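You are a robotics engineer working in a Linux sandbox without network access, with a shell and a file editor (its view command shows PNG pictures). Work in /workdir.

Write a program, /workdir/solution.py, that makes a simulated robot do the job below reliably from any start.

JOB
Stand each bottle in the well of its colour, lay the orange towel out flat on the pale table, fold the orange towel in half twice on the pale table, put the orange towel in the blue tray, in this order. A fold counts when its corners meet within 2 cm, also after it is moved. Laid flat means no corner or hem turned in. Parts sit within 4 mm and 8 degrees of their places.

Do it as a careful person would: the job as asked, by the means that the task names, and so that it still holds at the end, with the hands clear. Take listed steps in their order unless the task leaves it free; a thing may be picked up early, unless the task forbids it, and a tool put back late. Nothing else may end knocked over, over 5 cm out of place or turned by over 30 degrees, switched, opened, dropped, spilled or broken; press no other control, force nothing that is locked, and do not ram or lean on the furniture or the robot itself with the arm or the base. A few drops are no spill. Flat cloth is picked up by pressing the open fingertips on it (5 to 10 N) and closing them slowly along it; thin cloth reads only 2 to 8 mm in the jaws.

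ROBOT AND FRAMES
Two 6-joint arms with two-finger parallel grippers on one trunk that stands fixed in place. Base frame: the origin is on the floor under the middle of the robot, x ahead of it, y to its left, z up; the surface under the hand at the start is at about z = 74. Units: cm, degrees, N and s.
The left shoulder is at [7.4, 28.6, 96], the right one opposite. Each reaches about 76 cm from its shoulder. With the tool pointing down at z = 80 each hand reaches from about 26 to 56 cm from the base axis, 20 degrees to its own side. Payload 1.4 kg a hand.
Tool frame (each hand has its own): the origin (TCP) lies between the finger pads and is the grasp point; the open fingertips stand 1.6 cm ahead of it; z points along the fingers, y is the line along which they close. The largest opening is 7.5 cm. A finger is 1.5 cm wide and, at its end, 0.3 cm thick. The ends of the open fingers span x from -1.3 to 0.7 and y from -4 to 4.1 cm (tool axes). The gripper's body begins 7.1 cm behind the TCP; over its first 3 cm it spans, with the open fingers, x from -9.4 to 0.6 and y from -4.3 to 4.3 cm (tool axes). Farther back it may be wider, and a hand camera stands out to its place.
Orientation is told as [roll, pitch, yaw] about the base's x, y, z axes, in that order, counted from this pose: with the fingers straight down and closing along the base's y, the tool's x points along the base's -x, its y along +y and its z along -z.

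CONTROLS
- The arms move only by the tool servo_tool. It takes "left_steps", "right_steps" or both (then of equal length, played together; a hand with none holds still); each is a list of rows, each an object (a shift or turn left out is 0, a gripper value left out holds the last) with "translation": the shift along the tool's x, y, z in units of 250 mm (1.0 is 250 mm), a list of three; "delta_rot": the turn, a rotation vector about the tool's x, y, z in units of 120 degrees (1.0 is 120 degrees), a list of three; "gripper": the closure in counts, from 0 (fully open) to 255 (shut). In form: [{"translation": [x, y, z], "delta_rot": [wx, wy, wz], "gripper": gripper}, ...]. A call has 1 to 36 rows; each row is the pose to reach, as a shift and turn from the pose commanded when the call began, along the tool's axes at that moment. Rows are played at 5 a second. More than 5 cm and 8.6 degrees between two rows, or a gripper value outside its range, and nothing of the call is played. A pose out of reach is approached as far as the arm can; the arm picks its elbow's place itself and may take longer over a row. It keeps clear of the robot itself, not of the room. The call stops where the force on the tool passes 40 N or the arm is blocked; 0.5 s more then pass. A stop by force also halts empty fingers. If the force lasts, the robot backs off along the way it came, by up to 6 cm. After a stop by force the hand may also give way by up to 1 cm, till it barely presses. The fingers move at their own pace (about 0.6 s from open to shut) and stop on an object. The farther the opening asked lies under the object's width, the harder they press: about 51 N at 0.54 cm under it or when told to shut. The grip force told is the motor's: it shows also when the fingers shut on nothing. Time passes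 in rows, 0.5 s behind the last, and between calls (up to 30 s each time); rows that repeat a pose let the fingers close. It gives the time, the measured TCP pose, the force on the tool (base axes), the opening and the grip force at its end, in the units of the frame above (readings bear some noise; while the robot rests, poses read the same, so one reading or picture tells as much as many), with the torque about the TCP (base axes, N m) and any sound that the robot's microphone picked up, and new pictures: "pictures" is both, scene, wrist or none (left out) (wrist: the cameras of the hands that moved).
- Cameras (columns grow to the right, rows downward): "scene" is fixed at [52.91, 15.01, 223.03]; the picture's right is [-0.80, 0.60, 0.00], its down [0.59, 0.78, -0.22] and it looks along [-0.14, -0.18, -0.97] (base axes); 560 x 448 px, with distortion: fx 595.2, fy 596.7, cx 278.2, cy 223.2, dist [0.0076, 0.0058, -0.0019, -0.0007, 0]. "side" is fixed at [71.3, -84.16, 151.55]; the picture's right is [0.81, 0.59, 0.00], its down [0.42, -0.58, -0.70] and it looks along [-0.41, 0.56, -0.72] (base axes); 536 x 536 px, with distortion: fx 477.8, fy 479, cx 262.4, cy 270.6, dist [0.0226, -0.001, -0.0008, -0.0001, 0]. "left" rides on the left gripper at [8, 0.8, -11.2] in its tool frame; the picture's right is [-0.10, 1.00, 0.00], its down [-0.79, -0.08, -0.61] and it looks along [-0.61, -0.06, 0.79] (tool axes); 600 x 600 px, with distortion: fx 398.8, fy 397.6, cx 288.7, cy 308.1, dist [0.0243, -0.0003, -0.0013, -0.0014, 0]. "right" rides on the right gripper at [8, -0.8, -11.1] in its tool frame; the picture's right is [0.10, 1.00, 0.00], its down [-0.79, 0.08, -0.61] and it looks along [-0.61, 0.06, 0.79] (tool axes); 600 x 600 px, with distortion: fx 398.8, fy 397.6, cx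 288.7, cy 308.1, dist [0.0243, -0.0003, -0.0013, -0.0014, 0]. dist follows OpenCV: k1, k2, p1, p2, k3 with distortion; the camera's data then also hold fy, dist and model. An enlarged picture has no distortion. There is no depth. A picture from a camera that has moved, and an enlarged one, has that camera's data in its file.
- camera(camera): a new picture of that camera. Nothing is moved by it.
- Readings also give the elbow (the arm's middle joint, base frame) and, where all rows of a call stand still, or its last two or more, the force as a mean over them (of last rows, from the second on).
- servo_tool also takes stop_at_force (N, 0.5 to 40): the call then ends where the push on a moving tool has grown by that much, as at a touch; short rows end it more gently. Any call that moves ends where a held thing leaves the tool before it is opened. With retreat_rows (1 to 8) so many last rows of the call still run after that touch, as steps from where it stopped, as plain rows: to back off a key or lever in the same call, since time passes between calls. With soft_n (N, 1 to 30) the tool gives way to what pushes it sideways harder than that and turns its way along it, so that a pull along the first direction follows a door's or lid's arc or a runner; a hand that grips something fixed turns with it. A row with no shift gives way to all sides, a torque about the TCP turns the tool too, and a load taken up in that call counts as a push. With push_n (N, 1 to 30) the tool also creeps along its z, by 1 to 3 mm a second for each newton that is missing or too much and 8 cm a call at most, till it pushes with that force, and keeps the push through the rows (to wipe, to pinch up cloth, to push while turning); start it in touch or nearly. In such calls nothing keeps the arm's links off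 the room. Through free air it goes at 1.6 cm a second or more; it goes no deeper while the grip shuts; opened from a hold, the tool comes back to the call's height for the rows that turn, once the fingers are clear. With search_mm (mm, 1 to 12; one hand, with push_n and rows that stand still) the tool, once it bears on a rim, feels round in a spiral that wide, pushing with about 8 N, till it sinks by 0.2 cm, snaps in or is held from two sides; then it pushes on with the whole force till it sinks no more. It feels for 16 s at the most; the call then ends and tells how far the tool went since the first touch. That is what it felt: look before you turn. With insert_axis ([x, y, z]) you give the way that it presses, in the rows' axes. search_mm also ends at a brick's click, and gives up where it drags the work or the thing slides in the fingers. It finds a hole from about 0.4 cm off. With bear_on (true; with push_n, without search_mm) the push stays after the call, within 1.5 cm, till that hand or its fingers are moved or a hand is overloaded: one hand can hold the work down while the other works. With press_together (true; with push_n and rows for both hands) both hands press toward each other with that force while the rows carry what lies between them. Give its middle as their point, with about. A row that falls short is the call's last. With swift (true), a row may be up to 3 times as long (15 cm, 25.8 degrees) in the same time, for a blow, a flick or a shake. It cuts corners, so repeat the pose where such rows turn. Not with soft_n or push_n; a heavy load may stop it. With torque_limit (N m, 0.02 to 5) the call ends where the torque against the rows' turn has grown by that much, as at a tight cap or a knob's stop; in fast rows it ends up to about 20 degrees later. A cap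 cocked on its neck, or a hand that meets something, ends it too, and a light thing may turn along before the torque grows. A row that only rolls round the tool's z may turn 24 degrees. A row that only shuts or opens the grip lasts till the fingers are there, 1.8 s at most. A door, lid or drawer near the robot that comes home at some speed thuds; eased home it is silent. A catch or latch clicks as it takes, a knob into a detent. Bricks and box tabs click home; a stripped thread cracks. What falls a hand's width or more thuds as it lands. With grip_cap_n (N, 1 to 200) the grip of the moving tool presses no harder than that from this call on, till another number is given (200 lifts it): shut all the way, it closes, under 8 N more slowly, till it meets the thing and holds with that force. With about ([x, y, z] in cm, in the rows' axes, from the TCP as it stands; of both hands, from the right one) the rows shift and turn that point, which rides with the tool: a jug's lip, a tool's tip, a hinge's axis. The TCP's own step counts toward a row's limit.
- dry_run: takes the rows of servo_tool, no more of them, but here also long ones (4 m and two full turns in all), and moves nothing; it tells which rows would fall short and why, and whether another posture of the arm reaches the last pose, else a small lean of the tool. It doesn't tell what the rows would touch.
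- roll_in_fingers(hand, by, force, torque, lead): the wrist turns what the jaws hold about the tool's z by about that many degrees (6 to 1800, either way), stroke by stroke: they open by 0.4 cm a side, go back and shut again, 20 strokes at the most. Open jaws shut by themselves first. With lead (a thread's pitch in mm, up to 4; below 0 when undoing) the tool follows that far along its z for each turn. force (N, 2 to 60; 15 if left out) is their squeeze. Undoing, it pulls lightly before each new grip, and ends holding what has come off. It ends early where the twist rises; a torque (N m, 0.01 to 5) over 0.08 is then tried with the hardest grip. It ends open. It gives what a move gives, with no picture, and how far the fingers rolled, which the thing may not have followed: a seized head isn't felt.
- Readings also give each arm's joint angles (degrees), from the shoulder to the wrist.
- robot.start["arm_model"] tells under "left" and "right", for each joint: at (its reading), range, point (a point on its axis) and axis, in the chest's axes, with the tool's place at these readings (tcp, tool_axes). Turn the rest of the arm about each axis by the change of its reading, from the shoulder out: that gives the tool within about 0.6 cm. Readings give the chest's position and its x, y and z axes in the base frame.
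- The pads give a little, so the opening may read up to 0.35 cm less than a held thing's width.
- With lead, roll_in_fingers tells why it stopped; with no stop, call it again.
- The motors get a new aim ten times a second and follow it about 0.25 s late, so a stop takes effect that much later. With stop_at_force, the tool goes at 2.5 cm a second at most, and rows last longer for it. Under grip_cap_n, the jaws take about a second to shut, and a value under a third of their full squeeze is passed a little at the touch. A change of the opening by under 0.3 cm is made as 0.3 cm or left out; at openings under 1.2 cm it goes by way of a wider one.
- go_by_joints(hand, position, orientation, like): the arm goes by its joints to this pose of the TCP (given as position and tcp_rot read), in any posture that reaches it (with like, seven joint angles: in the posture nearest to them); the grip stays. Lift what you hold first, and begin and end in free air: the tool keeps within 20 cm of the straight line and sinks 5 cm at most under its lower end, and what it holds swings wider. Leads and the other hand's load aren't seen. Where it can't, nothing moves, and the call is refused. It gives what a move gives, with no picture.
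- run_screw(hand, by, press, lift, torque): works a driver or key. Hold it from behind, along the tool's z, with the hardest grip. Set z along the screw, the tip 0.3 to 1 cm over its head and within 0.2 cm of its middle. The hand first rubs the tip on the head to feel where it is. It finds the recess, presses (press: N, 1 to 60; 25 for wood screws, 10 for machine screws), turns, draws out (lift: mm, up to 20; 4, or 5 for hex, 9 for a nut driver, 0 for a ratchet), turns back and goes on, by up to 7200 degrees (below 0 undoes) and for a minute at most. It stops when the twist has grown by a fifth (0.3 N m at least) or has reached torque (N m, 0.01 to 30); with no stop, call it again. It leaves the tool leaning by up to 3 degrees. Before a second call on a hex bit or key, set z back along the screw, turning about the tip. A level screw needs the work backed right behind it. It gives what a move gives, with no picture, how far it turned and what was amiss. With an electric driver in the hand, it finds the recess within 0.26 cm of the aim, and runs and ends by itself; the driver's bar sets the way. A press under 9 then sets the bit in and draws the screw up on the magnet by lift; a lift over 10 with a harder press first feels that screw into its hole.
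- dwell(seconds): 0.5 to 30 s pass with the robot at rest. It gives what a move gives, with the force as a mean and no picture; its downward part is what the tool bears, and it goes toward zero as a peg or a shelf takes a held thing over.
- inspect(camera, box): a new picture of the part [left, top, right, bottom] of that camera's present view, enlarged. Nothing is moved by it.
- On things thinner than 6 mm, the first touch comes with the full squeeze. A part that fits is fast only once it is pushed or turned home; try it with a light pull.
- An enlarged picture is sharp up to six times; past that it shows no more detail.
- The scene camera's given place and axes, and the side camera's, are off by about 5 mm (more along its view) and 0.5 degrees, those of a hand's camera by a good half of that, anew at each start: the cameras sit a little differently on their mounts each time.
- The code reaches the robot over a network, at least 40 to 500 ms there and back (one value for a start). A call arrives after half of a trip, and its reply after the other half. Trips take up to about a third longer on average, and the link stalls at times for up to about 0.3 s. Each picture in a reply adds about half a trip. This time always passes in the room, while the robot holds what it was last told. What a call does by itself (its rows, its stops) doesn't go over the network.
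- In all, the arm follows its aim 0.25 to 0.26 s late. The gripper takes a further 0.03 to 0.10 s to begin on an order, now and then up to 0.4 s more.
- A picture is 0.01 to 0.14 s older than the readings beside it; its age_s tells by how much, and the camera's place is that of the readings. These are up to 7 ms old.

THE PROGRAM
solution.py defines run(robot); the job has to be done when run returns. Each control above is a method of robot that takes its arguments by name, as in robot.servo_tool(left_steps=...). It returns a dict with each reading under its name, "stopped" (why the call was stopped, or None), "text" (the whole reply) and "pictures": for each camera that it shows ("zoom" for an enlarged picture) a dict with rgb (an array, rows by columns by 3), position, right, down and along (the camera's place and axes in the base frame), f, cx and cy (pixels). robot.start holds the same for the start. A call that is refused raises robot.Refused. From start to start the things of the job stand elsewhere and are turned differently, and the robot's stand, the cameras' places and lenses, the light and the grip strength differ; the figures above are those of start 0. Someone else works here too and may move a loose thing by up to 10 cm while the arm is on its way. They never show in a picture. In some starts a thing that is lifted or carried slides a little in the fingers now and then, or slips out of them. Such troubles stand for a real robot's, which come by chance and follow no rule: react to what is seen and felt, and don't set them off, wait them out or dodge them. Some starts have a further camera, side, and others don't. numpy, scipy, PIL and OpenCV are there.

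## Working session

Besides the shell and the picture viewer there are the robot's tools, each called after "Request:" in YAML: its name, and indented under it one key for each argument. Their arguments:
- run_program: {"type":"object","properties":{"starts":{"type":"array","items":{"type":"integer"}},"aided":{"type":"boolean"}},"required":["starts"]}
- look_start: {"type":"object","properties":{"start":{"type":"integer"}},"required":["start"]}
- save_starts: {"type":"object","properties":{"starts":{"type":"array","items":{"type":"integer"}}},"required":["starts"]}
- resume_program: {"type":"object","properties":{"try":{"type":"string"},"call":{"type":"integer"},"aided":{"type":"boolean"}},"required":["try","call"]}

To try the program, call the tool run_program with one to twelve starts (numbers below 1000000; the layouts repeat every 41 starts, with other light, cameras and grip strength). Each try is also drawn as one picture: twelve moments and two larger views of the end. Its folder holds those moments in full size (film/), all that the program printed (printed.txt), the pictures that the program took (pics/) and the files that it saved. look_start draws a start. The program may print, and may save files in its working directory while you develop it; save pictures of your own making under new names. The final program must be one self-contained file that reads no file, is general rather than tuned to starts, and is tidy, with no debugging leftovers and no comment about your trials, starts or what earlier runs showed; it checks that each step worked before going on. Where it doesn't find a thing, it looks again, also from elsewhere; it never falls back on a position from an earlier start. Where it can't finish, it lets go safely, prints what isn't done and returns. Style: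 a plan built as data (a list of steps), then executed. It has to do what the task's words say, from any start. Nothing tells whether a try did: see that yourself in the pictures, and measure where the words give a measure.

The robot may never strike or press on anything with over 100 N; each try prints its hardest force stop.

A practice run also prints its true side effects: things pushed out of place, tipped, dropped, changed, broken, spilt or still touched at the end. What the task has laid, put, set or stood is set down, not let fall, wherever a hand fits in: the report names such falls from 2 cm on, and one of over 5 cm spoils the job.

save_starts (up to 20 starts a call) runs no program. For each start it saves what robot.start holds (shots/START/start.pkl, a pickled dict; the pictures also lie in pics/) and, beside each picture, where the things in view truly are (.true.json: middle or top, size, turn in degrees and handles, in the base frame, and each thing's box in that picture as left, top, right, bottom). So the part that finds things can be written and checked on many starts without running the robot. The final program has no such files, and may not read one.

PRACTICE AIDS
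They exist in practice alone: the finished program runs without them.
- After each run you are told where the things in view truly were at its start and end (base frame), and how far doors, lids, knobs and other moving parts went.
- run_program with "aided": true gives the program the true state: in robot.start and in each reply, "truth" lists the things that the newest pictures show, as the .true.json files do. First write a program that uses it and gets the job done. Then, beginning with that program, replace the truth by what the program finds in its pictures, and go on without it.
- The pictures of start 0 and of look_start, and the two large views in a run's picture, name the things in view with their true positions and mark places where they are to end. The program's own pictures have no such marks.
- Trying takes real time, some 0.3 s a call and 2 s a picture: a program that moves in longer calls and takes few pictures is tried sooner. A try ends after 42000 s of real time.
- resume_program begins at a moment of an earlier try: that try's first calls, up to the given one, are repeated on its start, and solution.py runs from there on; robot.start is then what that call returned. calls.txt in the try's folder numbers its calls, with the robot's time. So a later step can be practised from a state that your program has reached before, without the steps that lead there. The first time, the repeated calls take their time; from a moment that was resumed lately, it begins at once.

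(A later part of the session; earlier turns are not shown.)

```bash
cd /workdir && python3 - <<'E'
import sys; sys.path.insert(0,'/workdir/dev')
from ed import *
sub('p8_towel','''FIRST_FOLD = Fold(1, (4.2, 6.2, 3.0), 2.7, [(0, 9), (-3.5, 20)],
                  [(-18, 16), (-9, 13.5), (-3, 6.5)], (0.3, 0.5), -0.05, 0.5)''','''FIRST_FOLD = Fold(1, (4.2, 6.2, 3.0), 2.7, [(0, 9), (-3.5, 21.5)],
                  [(-18, 16), (-9, 13.5), (-3, 6.5)], (0.8, 0.5), 0.4, 0.5)''')
sub('p8_towel','(0.5, 0.4), 0.2, 0.3)','(0.6, 0.4), 0.2, 0.3)')
sub('p7_cloth','''# sweeps along the bearing inward. Without drift, both sweep toward each other.
Pinch = namedtuple("Pinch", "anchor inward opening tilt drift", defaults=[1])''','''# sweeps along the bearing inward. To stay under thick cloth, it may scoop by so much more tilt.
Pinch = namedtuple("Pinch", "anchor inward opening tilt scoop", defaults=[0])''')
fn('p7_cloth','closed_to','''def closed_to(pinch, pose, width):
    """The pose at which jaws that have closed to this width keep to the anchor and to the table."""
    step = pinch.opening * np.sin(np.radians(pinch.tilt))
    scoop = np.clip(np.degrees(np.arcsin(step / max(width, abs(step), 0.1))) - pinch.tilt, 0, pinch.scoop)
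    R = turn_by(scoop * np.cross(heading(pinch.inward), UP)) @ pose.R
    drift = (pinch.opening * to_inner_finger(pinch, pose.R) - width * to_inner_finger(pinch, R)) / 2
    return tip_pose(pose.p + pose.R @ FINGERTIP + drift * [1, 1, -1], R)
''')
sub('p7_cloth','''        other = rig.arms[opposite(hand)].aim if len(pinches) == 1 else None
''','''        shut = closed_to(pinch, low, 1.0)
        other = rig.arms[opposite(hand)].aim if len(pinches) == 1 else None
''')
sub('p7_cloth','(low, pinch.opening), (closed_to(pinch, low, 1.0), 1.0)))','(low, pinch.opening), (shut, 1.0)))')
sub('p7_cloth','later = awkwardness(rig, hand, joined(then[hand], low), obstacles)','later = awkwardness(rig, hand, joined(then[hand], Pose(low.p, shut.R)), obstacles)')
sub('p7_cloth','''    rig.travel({hand: [Pose(rig.arms[hand].pose.p + 3.5 * UP, pose.R)]
''','''    rig.travel({hand: [Pose(rig.arms[hand].pose.p + 3.5 * UP, closed_to(pinches[hand], pose, 0).R)]
''')
sub('p8_towel','''    dbg_hold(rig)  #dbg
    return poses, pinned
''','''    dbg_hold(rig)  #dbg
    return {hand: closed_to(pinches[hand], pose, 0) for hand, pose in poses.items()}, pinned
''')
sub('p7_cloth','''TILTS = combinations(*[range(-105, 106, 15)] * 3).T
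TILTS = TILTS[norm(TILTS) <= 106]
''','''TILTS = np.hstack([combinations(*[range(-105, 106, 15)] * 3), combinations(*[range(-10, 11, 5)] * 3)]).T
TILTS = TILTS[norm(TILTS) <= 106]
''')
E
cat > dev/x3.py <<'E'
# per second fold: jaw & crease overshoot
E
python3 dev/u3.py 080 081 2>&1 | cut -c1-200 | head -50
```

```text
080/2  crease [-0.5 -0.4 -1.3 -0.1] jaw 1.01 0.45 pin [ 4.3 -2.6  4.5  2.7] drag [-0.4  0.5 -0.3  0.9] z [ 0.1 -0.0  0.2  0.4] far [-0.0 -0.2 -1.6] at [ 45.5 -18.3 -11.1] len [ 22.1  22.0] [ 11.8  11.
081/0  crease [ 0.1 -1.3 -1.3 -0.9] jaw 0.78 0.44 pin [ 4.6 -3.1  4.6  2.5] drag [-0.4  0.3 -0.3  1.1] z [ 0.1 -0.0  0.1  0.2] far [-0.1 -0.1 -0.4] at [ 45.1 -12.1  -0.6] len [ 22.4  21.9] [ 11.3  11.
081/17 crease [-0.5 -0.4 -1.2 -0.8] jaw 0.48 0.45 pin [ 4.6 -2.6  4.4  2.6] drag [ 0.1 -0.1 -0.1  1.1] z [ 0.1 -0.1  0.1  0.2] far [ 0.0 -0.2 -1.2] at [45.1 -5.4  4.4] len [ 22.1  22.2] [ 11.2  12.0]
080/7  crease [ 0.9 -0.6 -1.1 -0.3] jaw 0.47 0.60 pin [ 4.5 -2.7  4.5  2.6] drag [-0.9  0.9 -0.2  1.1] z [ 0.1 -0.0  0.1  0.2] far [-0.5 -0.2 -1.7] at [45.1 -3.7 -2.3] len [ 22.9  22.4] [ 10.6  12.0]
081/21 crease [-0.0 -0.6 -0.9 -0.3] jaw 0.47 0.65 pin [ 4.5 -2.4  4.2  2.8] drag [-0.5  0.1 -0.3  1.0] z [ 0.1 -0.1  0.1  0.2] far [ 0.0  0.0 -0.1] at [45.0 -9.6 -0.3] len [ 22.4  22.1] [ 11.3  11.2]
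081/17 crease [-0.6  0.4 -0.9 -0.7] jaw 0.49 0.59 pin [ 4.5 -2.6  4.3  2.7] drag [-0.3  0.4 -0.3  1.1] z [ 0.1 -0.0  0.1  0.2] far [-0.3  0.1 -1.3] at [45.3 -5.3 -1.4] len [ 22.2  22.6] [ 12.0  11.5]
080/11 crease [ 0.1 -1.2 -0.7 -0.0] jaw 0.67 0.52 pin [ 4.1 -2.5  4.3  2.9] drag [-0.4  0.7 -0.2  1.6] z [ 0.1  0.1  0.1  0.4] far [-0.1  0.2  0.4] at [ 44.3 -12.5   0.2] len [ 22.4  22.1] [ 11.3  10.
081/8  crease [ 0.9 -0.9 -0.5 -0.1] jaw 0.61 0.42 pin [ 4.6 -3.0  4.3  2.4] drag [-0.1 -0.1 -0.6  0.8] z [ 0.1 -0.1  0.1  0.4] far [ 0.1 -0.2 -2.4] at [ 46.0 -20.6   0.7] len [ 21.9  22.3] [ 11.6  11.
081/22 crease [-1.0  0.1 -0.4 -0.5] jaw 0.65 0.69 pin [ 4.2 -2.5  4.2  2.7] drag [-0.7 -0.1 -0.2  1.1] z [ 0.1 -0.1  0.1  0.2] far [-0.2 -0.1 -1.4] at [44.9 -5.0  0.7] len [ 22.4  22.6] [ 12.4  10.8]
081/21 crease [ 1.1 -0.6 -0.1 -0.1] jaw 0.47 0.70 pin [ 4.5 -2.5  4.6  2.6] drag [-0.1 -0.9 -0.2  0.7] z [ 0.1 -0.3  0.1  0.1] far [-0.1 -0.5 -2.1] at [ 45.3 -10.3  -0.8] len [ 21.6  22.6] [ 11.7  11.
081/15 crease [-0.5 -0.3  0.0 -0.5] jaw 0.44 0.44 pin [ 4.3 -2.5  4.3  2.6] drag [-0.2  0.2 -0.4  1.1] z [ 0.1 -0.1  0.1  0.2] far [ 0.1 -0.1 -0.5] at [44.8 -5.0 -0.5] len [ 22.6  21.9] [ 11.1  10.7]
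080/4  crease [-0.1 -0.1  0.0 -0.4] jaw 0.61 0.53 pin [ 4.4 -2.8  4.5  2.5] drag [ 0.2  0.1  0.1  1.1] z [ 0.1 -0.0  0.1  0.2] far [-0.1 -0.4 -3.0] at [ 44.3 -12.8  -1.5] len [ 22.1  22.6] [ 10.9  11.
080/3  crease [ 0.0  0.1  0.1 -0.6] jaw 0.48 0.71 pin [ 4.5 -2.6  4.3  2.8] drag [-0.1  0.4 -0.2  1.2] z [ 0.1 -0.0  0.1  0.2] far [-0.6 -0.1 -2.8] at [ 45.8 -14.9  -4.8] len [ 22.5  22.6] [ 11.8  10.
081/19 crease [-0.0 -0.3  0.1 -0.8] jaw 0.49 0.83 pin [ 4.5 -2.6  4.3  2.9] drag [ 0.1 -0.6 -0.2  0.7] z [ 0.1 -0.2  0.1  0.3] far [ 0.0 -0.1 -1.9] at [44.1 -3.3  0.1] len [ 22.1  22.6] [ 11.3  10.8]
081/8  crease [ 0.7 -0.6  0.3  0.1] jaw 0.61 0.80 pin [ 4.4 -2.7  4.2  2.5] drag [-0.1  0.1 -0.4  0.7] z [ 0.1  0.0  0.1  0.4] far [-0.1 -0.2 -1.2] at [ 45.1 -17.2   4.3] len [ 21.9  22.5] [ 11.2  10.
080/1  crease [ 0.4 -0.8  0.5 -0.1] jaw 0.75 0.83 pin [ 4.3 -2.6  4.4  2.6] drag [-0.2  0.7 -0.2  1.4] z [ 0.1  0.1  0.1  0.4] far [-0.1  0.1 -0.8] at [ 44.6 -13.4  -0.7] len [ 22.1  22.5] [ 10.9  11.
080/10 crease [ 0.6  0.0  0.5 -0.4] jaw 0.61 0.84 pin [ 4.3 -2.6  4.5  2.6] drag [ 0.2  0.1 -0.1  1.2] z [ 0.1 -0.0  0.1  0.2] far [-0.4 -0.1 -3.4] at [44.9 -9.6 -2.5] len [ 22.6  22.4] [ 11.7  10.9]
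081/16 crease [ 0.1 -0.1  0.6 -0.1] jaw 0.97 0.90 pin [ 4.3 -2.8  4.4  2.7] drag [-0.1  0.3  0.0  1.1] z [ 0.1 -0.0  0.1  0.2] far [-0.1 -0.1 -1.9] at [45.1 -7.0 -0.5] len [ 22.1  22.4] [ 10.6  10.7]
080/5  crease [-1.0  0.1  0.6 -0.8] jaw 0.48 0.80 pin [ 4.6 -2.7  4.4  2.4] drag [-0.2  0.5 -0.4  1.2] z [ 0.1 -0.0  0.1  0.2] far [-0.1  0.0 -1.5] at [ 44.6 -14.2  -1.7] len [ 21.6  22.4] [ 11.9  11.
080/13 crease [-0.2 -0.3  0.9 -0.6] jaw 0.78 0.84 pin [ 4.4 -2.7  4.4  2.5] drag [-0.3  0.7 -0.1  0.9] z [ 0.1  0.1  0.1  0.5] far [-0.1 -0.1 -0.3] at [ 44.8 -11.7   1.0] len [ 22.4  21.9] [ 11.4  12.
081/18 crease [ 1.2  0.2  0.9 -1.3] jaw 0.78 0.84 pin [ 4.4 -2.5  4.5  2.5] drag [-0.2 -0.5 -0.3  0.9] z [ 0.1 -0.2  0.1  0.1] far [-0.5 -0.4 -3.0] at [ 43.5 -17.4  -2.6] len [ 22.4  22.8] [ 11.6  11.
080/6  crease [-1.1  0.1  1.2 -1.6] jaw 0.62 0.84 pin [ 4.7 -2.7  4.3  2.7] drag [-0.3  0.7  0.1  1.1] z [ 0.1  0.1  0.1  0.5] far [-0.4 -0.2 -3.2] at [45.9 -9.1 -3.5] len [ 22.4  22.4] [ 12.1  12.0]
080/12 crease [-0.1  0.1  1.5 -0.6] jaw 0.67 0.76 pin [ 4.3 -2.9  4.5  2.7] drag [-0.1  0.3 -0.2  0.8] z [ 0.1 -0.0  0.2  0.4] far [-0.1  0.1  0.2] at [ 45.3 -16.6  -7.7] len [ 22.6  21.6] [ 11.1  12.
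081/22 crease [ 0.2 -0.5  1.5 -0.1] jaw 0.48 0.80 pin [ 4.5 -2.6  4.7  2.6] drag [-0.4 -0.2 -0.1  1.3] z [ 0.1 -0.1  0.1  0.2] far [ 0.1  0.0  1.4] at [44.9 -7.8 -3.3] len [ 22.1  21.8] [ 10.4  12.2]
081/14 crease [ 0.4 -0.5  2.0 -0.4] jaw 0.49 0.91 pin [ 4.4 -2.7  4.5  2.6] drag [-0.1  0.4 -0.0  1.2] z [ 0.1 -0.0  0.1  0.2] far [-0.1  0.0 -1.2] at [ 45.5 -15.9  -3.0] len [ 21.9  22.4] [ 10.6  11.
081/14 crease [-1.1  0.5  2.7 -1.2] jaw 0.51 0.86 pin [ 4.5 -2.7  4.4  2.6] drag [-0.2  0.5  0.0  1.0] z [ 0.1 -0.0  0.2  0.2] far [-0.4 -0.2 -2.5] at [ 44.0 -16.0  -6.1] len [ 22.4  22.3] [ 11.9  11.
```

```bash
cd /workdir && python3 - <<'E'
import sys; sys.path.insert(0,'/workdir/dev')
from ed import *
sub('p8_towel','''# and end short of it and to its left. They draw the edge between them taut by so much.
Fold = namedtuple("Fold", "layers pinch inset lift arc short aside taut")''','''# and end short of it and to its left. They draw the edge between them taut by so much.
# A pinch that is thicker than the layers has rolled them up, and they unroll by a multiple of that.
Fold = namedtuple("Fold", "layers pinch inset lift arc short aside taut unroll")''')
sub('p8_towel','(0.8, 0.5), 0.4, 0.5)','(0.8, 0.5), 0.4, 0.5, (0, 0))')
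sub('p8_towel','(0.6, 0.4), 0.2, 0.3)','(0.6, 0.4), 0.2, 0.3, (0, 4))')
sub('p8_towel','''    held, arc = taut_line(rig, poses, pinned, fold.taut)
''','''    shorts = fold.short + fold.unroll * np.clip([arm.opening - LAYER for arm in rig.arms.values()], -0.2, 0.35)
    held, arc = taut_line(rig, poses, pinned, fold.taut)
''')
sub('p8_towel','zip(HANDS.items(), sheet.corners, fold.short)))','zip(HANDS.items(), sheet.corners, shorts)))')
fn('p8_towel','end_pinches','''def end_pinches(room, tray):
    """The folded towel's ends, the pinches there, and the motion that takes each into the tray."""
    sheet, (depth, *jaws) = fit_sheet(room.towel), END_PINCH
    ends = [edge_between(*sheet.corners[pair]) for pair in ([3, 0], [1, 2])]
    pinches = {hand: Pinch(placed(end, [depth, 0, 3.3 * LAYER]), bearing(end.R[:, 0]), *jaws)
               for hand, end in zip(HANDS, ends)}
    then = joined(shifted(over_tray(tray), 4 * UP), inverted(sheet.pose))
    return [end.p for end in ends], pinches, dict.fromkeys(HANDS, then)
''')
sub('p8_towel','''SHARES = np.linspace(0, 1, 7)
''','''END_PINCH = (5.6, 7.4, 15, 0)
SHARES = np.linspace(0, 1, 7)
''')
fn('p8_towel','over_tray','''def over_tray(tray):
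    """The line in the tray on which the towel is laid: toward the far wall, well off the robot's plate."""
    return Pose(placed(tray, [0, 3.2, 0]), tray.R @ turn("z", 90))
''')
sub('p8_towel','''    carry(rig, arc(held, [(-1, 9), (-5, 10)]) + arc(line, [(6, 10)]), obstacles, 0.3, speed=9)
    dbg_hold(rig, True)  #dbg
    carry(rig, arc(line, [(3.5, 6), (1.5, 3.2), (1, 2.6)]), obstacles, 0.3, speed=6)
''','''    carry(rig, arc(held, [(-1, 9), (-5, 10)]) + arc(line, [(3.8, 10)]), obstacles, 0.3, speed=9)
    dbg_hold(rig, True)  #dbg
    carry(rig, arc(line, [(2, 6), (0.5, 3.2), (0, 2.6)]), obstacles, 0.3, speed=6)
''')
E
grep -n "def joined" -A4 src/p*.py; grep -n "def edge_between" -A5 src/p*.py; sed -n '/^def fit_sheet/,/^def /p' src/p6_towel_see.py
```

```text
src/p5_bottles.py:12:def joined(a, b):
src/p5_bottles.py-13-    """Pose b, given in the frame of pose a, in the base frame."""
src/p5_bottles.py-14-    return Pose(a.p + (a.R @ b.p[..., None])[..., 0], a.R @ b.R)
src/p5_bottles.py-15-
src/p5_bottles.py-16-
src/p6_towel_see.py:103:def edge_between(left, right):
src/p6_towel_see.py-104-    """A frame in the middle of an edge, with its y toward the left end."""
src/p6_towel_see.py-105-    return frame(at_height((left + right) / 2, TABLE_Z), bearing(left - right) - 90)
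src/p6_towel_see.py-106-
src/p6_towel_see.py-107-
src/p6_towel_see.py-108-def fit_sheet(outline):
def fit_sheet(outline):
    """The four-sided figure that is nearest to an outline."""
    facing = (cv2.minAreaRect(outline.points[:, :2].astype(np.float32))[2] + 45) % 90 - 45
    corners = outline.points[(outline.points @ heading(facing + 135 + 90 * np.arange(4)).T).argmax(0)]
    sides = np.roll(corners, -1, 0) - corners
    inside = np.cross(unit(sides), outline.points[:, None] - corners)[..., 2].min(1)
    facing = bearing(sides[1] - sides[3] + np.cross(UP, sides[0] - sides[2]))
    return Sheet(frame(corners.mean(0), facing), corners, norm(sides), abs(inside).max())


def find_far_edge(outline, near, width):
```

```bash
cd /workdir && cat > src/cy2.py <<'E'
CAP=430
def all_seated(room): return True
def corners_meet(room): return True
VARS=[(5.6,7.4,15,0),(5.0,7.0,16,14),(4.6,6.6,17,28),(4.4,6.4,25,0)]
_X=dict(k=0,done=False,slip=False)
def phase(rig,tag,hands=('left',)):
    for h in hands: rig.hand_view(h)
    t=truth('orange towel');dbg('PHASE',tag,np.round(t['own_corners'],2).ravel().tolist(),[np.round(a.tip,2).tolist() for a in rig.arms.values()],[round(float(a.pose.R[0,2]),2) for a in rig.arms.values()])
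def slip_out(rig,outward,obstacles):
    aims={hand:rig.arms[hand].aim for hand in outward}
    lifted={hand:shifted(aim,-1.2*aim.R[:,1]*np.sign(aim.R[:,1]@outward[hand])) for hand,aim in aims.items()}
    rig.move({hand:[pose] for hand,pose in lifted.items()},opening=[2.2,3.0,3.6],speed=3,loaded=True)
    rig.move({hand:[shifted(pose,1.5*outward[hand]-0.5*pose.R[:,2]),shifted(pose,1.5*outward[hand]-5*pose.R[:,2])] for hand,pose in lifted.items()},speed=6,loaded=True)
    raise_hands(rig,obstacles,outward)
def choose(k):
    global END_PINCH
    END_PINCH=VARS[k%4];return k%4
def carry_strip(rig,room,line,obstacles,v):
    ends,pinches,then=end_pinches(room,room.tray)
    then=dict.fromkeys(HANDS,joined(shifted(line,4*UP),inverted(fit_sheet(room.towel).pose)))
    room.misses=0;room.layers=2.6
    try: poses,pinned=take_corners(rig,room,ends,pinches,then,2)
    finally: room.layers=4;room.misses=0
    phase(rig,'lifted',HANDS)
    held,arc=taut_line(rig,poses,pinned,0.3);way=np.sign(line.p[0]-held.p[0])
    carry(rig,arc(held,[(way,9),(5*way,10)])+arc(line,[(3.8,10)]),obstacles,0.3,speed=9)
    phase(rig,'over')
    carry(rig,arc(line,[(2,6),(0.5,3.2),(0,2.6)]),obstacles,0.3,speed=6)
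    phase(rig,'landed')
    (slip_out if v==2 else let_go)(rig,{hand:side*line.R[:,1] for hand,side in HANDS.items()},obstacles)
    phase(rig,'freed',HANDS)
    survey_towel(rig,room)
_fetch=fetch_tray
def fetch_tray(rig,room):
    global CAP
    if _X['done']: return _fetch(rig,room)
    _X['done']=True;CAP=_S['t']+200;k=_X['k']=int(abs(rig.robot.start['left_position'][1]*100+rig.robot.start['right_position'][0]*100))%4
    home=fit_sheet(room.towel).pose
    for i in range(6):
        v=choose(k+i);now=fit_sheet(room.towel).pose
        line=shifted(home,home.R[:,0]*((32.3 if now.p[0]>40 else 48.5)-home.p[0]))
        dbg('CYCLE',v,now.p[:2],line.p[:2])
        try: carry_strip(rig,room,line,room.obstacles(),v)
        except Trouble as e:
            dbg('TROUBLE',e);recover_towel(rig,room)
        dbg('CYCLED')
        if not has_size(room,WHOLE_WIDTH,QUARTER_LENGTH,3.5): raise Capped
    choose(k+6)
    if fit_sheet(room.towel).pose.p[0]<40: raise Capped
def put_in_tray(rig,room):
    v=choose(_X['k']+6);dbg('CYCLE',v,fit_sheet(room.towel).pose.p[:2],over_tray(room.tray).p[:2],'TRAY')
    try: carry_strip(rig,room,over_tray(room.tray),room.obstacles(but=["tray"])+tray_walls(room.tray),v)
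    except Trouble as e: dbg('TROUBLE',e);recover_towel(rig,room)
    dbg('CYCLED');dbg("IN TRAY", room.in_tray(), local(room.tray, room.towel.points).min(0), local(room.tray, room.towel.points).max(0))
    arm=rig.arms['left'];approach(rig,{'left':tip_pose([48,25,92],attitude(0))},room.obstacles());dbg('ELBOW',arm.joints,arm.pose.p)
    rig.bend_elbow('left');dbg('ELBOW',arm.joints,arm.pose.p,_S['last']['text'][-300:])
    raise Capped
E
python3 dev/build.py cy2 && cat dev/w2.py | cut -c1-260
```

```text
2908 lines
# offline: tray fetch, put, return
import sys,time,os; sys.path.insert(0,'/workdir/dev');os.chdir('/tmp')
from b1 import *
sol.make_room=0
def sheet(pose,l,w):
    r=placed(pose,rectangle(l,w));P=np.vstack([np.linspace(a,b,int(norm(a-b)*4),endpoint=False) for a,b in zip(r,np.roll(r,-1,0))]);return Outline(P,np.ones(len(P),bool))
sol.VERBOSE=os.environ.get("V")
sol.survey_towel=lambda rig,room,h=0:(raise_hands(rig,room.obstacles()),clear_view(rig,WORK_AREA.points(),room.obstacles()))
sol.confirm_towel=lambda *a:0;sol.see_tray=lambda *a:room.tray;Rig.look=lambda *a:0
_dbg=sol.dbg
def dbg2(*a):
    _dbg(*a)
    if a[0] in('tray way','tray grip','fetch','take corners'): out.append(a[0][-4:]+' '+' '.join('%.1f'%x if i==0 or a[0]=='tray way' and i>2 else '%d'%x for i,x in enumerate(a[1:]) if isinstance(x,(float,np.floating))))
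    if a[0]=="fetch": out.append(str(a[1].round(1)))
    if a[0]=="  carry" and a[2]>6: out.append('carry %.1f'%a[2])
sol.dbg=dbg2;sol.PICS=False;sol._true_towel=lambda:''
for s in map(int,sys.argv[1:]):
    room=true_room(s);room.bottles={c:room.over_well(c,-WELL_DEPTH) for c in COLOURS};F=Fake(s);rig=Rig(F)
    room.tray=frame(room.tray.p,(bearing(room.tray.R[:,0])+90)%180-90);out=[];t0=time.time()
    def do(n,f):
        out.append('|')
        try: sol.survey_towel(rig,room);f()
        except Trouble as e: out.append('!!'+n+str(e))
    room.towel=sheet(frame(at_height(common.truth(s)['orange towel']['centre'],74),0),20,20)
    by=0 if spare_room(room,room.tray)>3.6 else next((by for by in (3, 4.5, 6, 7.5, 9) if spare_room(room, tray_aside(room,by)) > 4.3), 10)
    if by: g=tray_aside(room,by);do('push',lambda:move_tray(rig,room,g));room.tray=g
    gap,lane=plan_lane(room.obstacles())
    room.towel=sheet(Pose(placed(lane,[float(os.environ.get('X',27)),0,0]),lane.R),11.2,29.4);F.hold=1.2;room.layers=4
    g=before_towel(room,15,-2);do('fetch',lambda:fetch_tray(rig,room));room.tray=g;out[:]=[o for i,o in enumerate(out) if not(o.startswith(' way') and i+1<len(out) and out[i+1].startswith('etch'))]
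    do('put',lambda:put_in_tray(rig,room));room.towel=sheet(over_tray(g),11.2,29.4)
    if room.tray_home: do('back',lambda:move_tray(rig,room,room.tray_home))
    print(s,by,lane.p[:2].round(),bearing(lane.R[:,0]).round(),*out,'%.0fs %.0fcpu'%(F.t,time.time()-t0),flush=True)
```

```bash
cd /workdir && cat > dev/w3.py <<'E'
# offline: cycle variants with the fake robot
import sys,time,os; sys.path.insert(0,'/workdir/dev');os.chdir('/tmp')
from b1 import *
def sheet(pose,l,w):
    r=placed(pose,rectangle(l,w));P=np.vstack([np.linspace(a,b,int(norm(a-b)*4),endpoint=False) for a,b in zip(r,np.roll(r,-1,0))]);return Outline(P,np.ones(len(P),bool))
sol.survey_towel=lambda rig,room,h=0:(raise_hands(rig,room.obstacles()),clear_view(rig,WORK_AREA.points(),room.obstacles()))
sol.confirm_towel=lambda *a:0;sol.phase=lambda rig,tag,*a:out.append('%s %.2f %.2f'%(tag[:2],*[a.pose.R[0,2] for a in rig.arms.values()]))
def dbg2(*a):
    if a[0]=='take corners': out.append('take %.1f'%a[1])
    if a[0]=="  carry" and a[2]>6: out.append('carry %.1f'%a[2])
sol.dbg=dbg2
for s in map(int,sys.argv[1:]):
    room=true_room(s);room.bottles={c:room.over_well(c,-WELL_DEPTH) for c in COLOURS};F=Fake(s);rig=Rig(F)
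    home=frame(room.tray.p,(bearing(room.tray.R[:,0])+90)%180-90);room.tray=shifted(home,[0,-8,0])
    gap,lane=plan_lane(room.obstacles());F.hold=1.2;room.layers=4
    for v in range(4):
        out=[];sol.choose(v);room.tray=shifted(home,[0,-8,0])
        for a,b in((25.5,9.3),(9.3,25.5),(25.5,None)):
            room.towel=sheet(Pose(placed(lane,[a,0,0]),lane.R),11.2,29.4);out.append('|')
            if b is None: room.tray=before_towel(room,15,-2)
            try:
                sol.survey_towel(rig,room)
                sol.carry_strip(rig,room,over_tray(room.tray) if b is None else Pose(placed(lane,[b,0,0]),lane.R),room.obstacles(but=['tray'])+tray_walls(room.tray),v)
            except Trouble as e: out.append('!!'+str(e))
        print(s,v,*out,flush=True)
E
(python3 dev/w3.py 0 8 20 > /tmp/w3a.txt 2>&1 & python3 dev/w3.py 23 25 27 > /tmp/w3b.txt 2>&1; wait); cat /tmp/w3a.txt /tmp/w3b.txt | cut -c1-260
```

```text
Traceback (most recent call last):
  File "/workdir/dev/w3.py", line 17, in <module>
    out=[];sol.choose(v);room.tray=shifted(home,[0,-8,0])
           ^^^^^^^^^^
AttributeError: module 'sol' has no attribute 'choose'. Did you mean: 'chosen'?
Traceback (most recent call last):
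  File "/workdir/dev/w3.py", line 17, in <module>
    out=[];sol.choose(v);room.tray=shifted(home,[0,-8,0])
           ^^^^^^^^^^
AttributeError: module 'sol' has no attribute 'choose'. Did you mean: 'chosen'?
```

```bash
cd /workdir && cat dev/build.py; sed -i 's|^from b1 import \*|from b1 import *\nexec(open("/workdir/src/cy2.py").read(),sol.__dict__);sol._S={"t":0}|' dev/w3.py; (python3 dev/w3.py 0 8 20 > /tmp/w3a.txt 2>&1 & python3 dev/w3.py 23 25 27 > /tmp/w3b.txt 2>&1; wait); cat /tmp/w3a.txt /tmp/w3b.txt | cut -c1-260
```

```text
import sys,glob,re
src=''.join(open(f).read() for f in sorted(glob.glob('/workdir/src/p[0-9]*.py')))
if sys.argv[1:]==['final']:
    src=''.join(l for l in src.splitlines(True) if not l.rstrip().endswith('#dbg')).rstrip()+'\n'
else:
    open('/workdir/dev/sol.py','w').write(src+'\nimport sys\ndef dbg(*a):\n    if VERBOSE: print(*a)\nVERBOSE=False\ndef dbg_img(*a): pass\ndef dbg_view(*a): pass\ndef dbg_move(*a): pass\nPICS=False\n_true_towel=tuple\ndbg_lowest=dbg_cap=dbg_hold=dbg_side=dbg_towel=dbg_move\ndef truth(n): return None\ndef save_cal(r): pass\nnp.set_printoptions(precision=2,suppress=True,linewidth=200)\n')
    src+=open('/workdir/src/dbg.py').read()
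    for t in sys.argv[1:]: src+=open(f'/workdir/src/{t}.py').read()
compile(src,'solution.py','exec')
open('/workdir/solution.py','w').write(src);print(len(src.splitlines()),'lines')
0 0 | take 0.4 li 0.21 -0.00 ov 0.21 -0.00 la 0.13 -0.00 fr 0.13 -0.00 | take 0.1 li -0.00 -0.00 ov 0.25 0.08 la 0.08 -0.00 fr 0.08 -0.00 | take 2.0 li 0.21 -0.00 ov 0.21 -0.00 la 0.04 -0.00 fr 0.04 -0.00
0 1 | take 1.0 li 0.21 0.10 ov 0.21 0.10 la 0.06 0.03 fr 0.06 0.03 | take 0.0 li -0.00 -0.00 ov 0.15 0.08 la -0.00 -0.00 fr -0.00 -0.00 | take 2.5 li 0.11 0.10 ov 0.11 0.10 la 0.04 0.03 fr 0.04 0.03
0 2 | take 6.5 li 0.10 -0.00 ov 0.11 -0.01 la 0.11 -0.01 fr 0.11 -0.01 | take 1.5 li 0.10 -0.00 ov 0.11 0.06 la 0.05 -0.01 fr 0.05 -0.01 | take 3.6 li 0.11 -0.00 ov 0.12 -0.01 la -0.01 -0.01 fr -0.01 -0.01
0 3 | take 0.3 li 0.10 0.10 ov 0.10 0.10 la 0.03 0.03 fr 0.03 0.03 | take 0.6 li -0.10 -0.00 ov 0.09 0.08 la -0.03 0.00 fr -0.03 0.00 | take 3.6 li 0.10 0.10 ov 0.10 0.10 la 0.03 0.03 fr 0.03 0.03
8 0 | take inf !!the towel's corners are out of reach | take 1.9 li 0.12 0.09 ov 0.29 0.09 la 0.21 0.09 fr 0.21 0.09 | take 2.3 li 0.22 0.09 ov 0.23 0.08 la 0.06 0.08 fr 0.06 0.08
8 1 | take inf !!the towel's corners are out of reach | take 3.8 li 0.15 0.07 ov 0.14 0.14 la 0.14 0.07 fr 0.14 0.07 | take 3.3 li 0.24 0.07 ov 0.24 0.07 la 0.09 0.07 fr 0.09 0.07
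8 2 | take inf !!the towel's corners are out of reach | take 37.8 li 0.37 0.26 ov 0.37 0.26 carry 6.3 carry 9.1 carry 12.0 la 0.34 0.26 fr 0.33 0.26 | take inf !!the towel's corners are out of reach
8 3 | take inf !!the towel's corners are out of reach | take 35.6 li 0.25 0.18 carry 12.4 ov 0.34 0.18 carry 11.4 carry 11.5 carry 11.8 la 0.34 0.18 fr 0.34 0.18 | take 5.1 li 0.13 0.07 ov 0.13 0.07 la 0.05 0.07 fr 0.05 0.07
20 0 | take 1.5 li 0.31 0.10 ov 0.31 0.10 la 0.15 0.10 fr 0.15 0.10 | take 0.8 li 0.10 -0.00 ov 0.35 0.08 la 0.19 -0.00 fr 0.19 -0.00 | take 3.1 li 0.31 0.10 ov 0.31 0.10 la 0.06 0.02 fr 0.06 0.02
20 1 | take 2.0 li 0.21 0.10 ov 0.21 0.10 la 0.14 0.03 fr 0.14 0.03 | take 0.7 li -0.00 -0.00 ov 0.19 0.08 la -0.00 -0.00 fr -0.00 -0.00 | take 3.2 li 0.21 0.10 ov 0.21 0.10 la 0.06 0.03 fr 0.06 0.03
20 2 | take 32.6 li 0.31 -0.00 ov 0.32 -0.01 carry 7.7 carry 8.3 la 0.15 -0.01 fr 0.15 -0.01 | take inf !!the towel's corners are out of reach | take 7.6 li 0.21 -0.00 ov 0.22 -0.01 la 0.04 -0.01 fr 0.04 -0.01
20 3 | take 2.1 li 0.21 0.10 ov 0.21 0.10 la 0.13 0.02 fr 0.13 0.02 | take 7.6 li -0.23 -0.00 carry 11.7 ov 0.24 0.08 carry 10.6 carry 6.2 carry 6.2 la 0.00 0.01 fr 0.00 0.01 | take 4.0 li 0.10 0.10 ov 0.10 0.10 la 0.03 0.03 fr 0.03 0.03
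23 0 | take 2.6 li 0.33 0.09 ov 0.33 0.08 la 0.16 0.08 fr 0.16 0.08 | take 1.6 li 0.12 -0.02 carry 7.9 ov 0.32 0.15 la 0.29 -0.02 fr 0.29 -0.02 | take 4.2 li 0.33 0.09 ov 0.33 0.08 la 0.08 0.08 fr 0.08 0.08
23 1 | take 4.8 li 0.34 0.07 ov 0.35 0.06 la 0.12 0.06 fr 0.12 0.06 | take 2.7 li 0.03 0.07 ov 0.18 0.15 la 0.11 0.07 fr 0.11 0.07 | take 7.3 li 0.34 0.07 ov 0.35 0.06 la 0.12 0.06 fr 0.12 0.06
23 2 | take inf !!the towel's corners are out of reach | take 11.5 li 0.36 0.16 ov 0.36 0.21 la 0.35 0.15 fr 0.35 0.15 | take inf !!the towel's corners are out of reach
23 3 | take inf !!the towel's corners are out of reach | take 2.9 li 0.03 -0.03 ov 0.23 0.13 la 0.11 -0.03 fr 0.11 -0.03 | take inf !!the towel's corners are out of reach
25 0 | take 0.1 li 0.10 -0.00 ov 0.11 -0.00 la 0.11 -0.00 fr 0.11 -0.00 | take 0.0 li -0.00 -0.00 ov 0.17 0.08 la -0.00 -0.00 fr -0.00 -0.00 | take 1.7 li 0.10 -0.00 ov 0.11 -0.00 la 0.02 -0.00 fr 0.02 -0.00
25 1 | take 0.5 li 0.10 -0.00 ov 0.11 -0.00 la 0.03 -0.00 fr 0.03 -0.00 | take 0.1 li -0.00 -0.00 ov 0.08 -0.00 la -0.00 -0.00 fr -0.00 -0.00 | take 1.6 li 0.10 -0.00 ov 0.11 -0.00 la 0.03 -0.00 fr 0.03 -0.00
25 2 | take 7.7 li 0.10 -0.00 ov 0.11 -0.01 la 0.11 -0.01 fr 0.11 -0.01 | take 1.2 li 0.10 -0.00 ov 0.11 -0.01 la 0.11 -0.01 fr 0.11 -0.01 | take 3.3 li 0.10 -0.00 ov 0.11 -0.01 la 0.05 -0.01 fr 0.05 -0.01
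25 3 | take 0.3 li 0.10 -0.00 ov 0.11 -0.00 la 0.03 -0.00 fr 0.03 -0.00 | take 0.7 li -0.10 -0.00 ov 0.09 0.08 la -0.11 0.00 fr -0.11 0.00 | take 3.4 li -0.00 -0.00 ov -0.00 -0.00 la -0.00 -0.00 fr -0.00 -0.00
27 0 | take 0.2 li 0.19 0.02 ov 0.19 0.01 la 0.19 0.01 fr 0.19 0.01 | take 0.1 li 0.09 0.02 ov 0.25 0.10 la 0.09 0.02 fr 0.09 0.02 | take 1.8 li 0.19 0.02 ov 0.19 0.01 la 0.11 0.01 fr 0.11 0.01
27 1 | take 0.2 li 0.17 0.03 ov 0.18 0.03 la 0.18 0.03 fr 0.18 0.03 | take 0.0 li -0.03 0.03 ov 0.12 0.03 la -0.04 0.03 fr -0.04 0.03 | take 1.7 li 0.17 0.03 ov 0.18 0.03 la 0.11 -0.05 fr 0.11 -0.05
27 2 | take 1.0 li 0.16 0.05 ov 0.17 0.04 la 0.17 0.04 fr 0.17 0.04 | take 1.2 li 0.06 -0.06 ov 0.07 -0.00 la 0.07 -0.07 fr 0.07 -0.07 | take 2.0 li 0.16 0.05 ov 0.17 0.04 la 0.11 -0.02 fr 0.11 -0.02
27 3 | take 0.1 li 0.07 0.03 ov 0.08 0.03 la 0.08 0.03 fr 0.08 0.03 | take 0.4 li 0.18 -0.08 ov 0.19 0.07 la 0.19 -0.08 fr 0.19 -0.08 | take 3.6 li 0.07 0.03 ov 0.08 0.03 la 0.08 0.03 fr 0.08 0.03
```

```bash
cd /workdir && python3 - <<'E'
import sys; sys.path.insert(0,'/workdir/dev')
from ed import *
sub('cy2','''    for i in range(6):
        v=choose(k+i);now=fit_sheet(room.towel).pose
''','''    for i in range(9):
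        v=choose(k+i);now=fit_sheet(room.towel).pose;_X['k']=k+i
        if i>=6 and now.p[0]>40: break
''')
sub('cy2','''    choose(k+6)
''','')
sub('cy2',"v=choose(_X['k']+6)","v=choose(_X['k'])")
E
python3 dev/build.py cy2 && cp -r src src_bak082
```

```text
2908 lines
```

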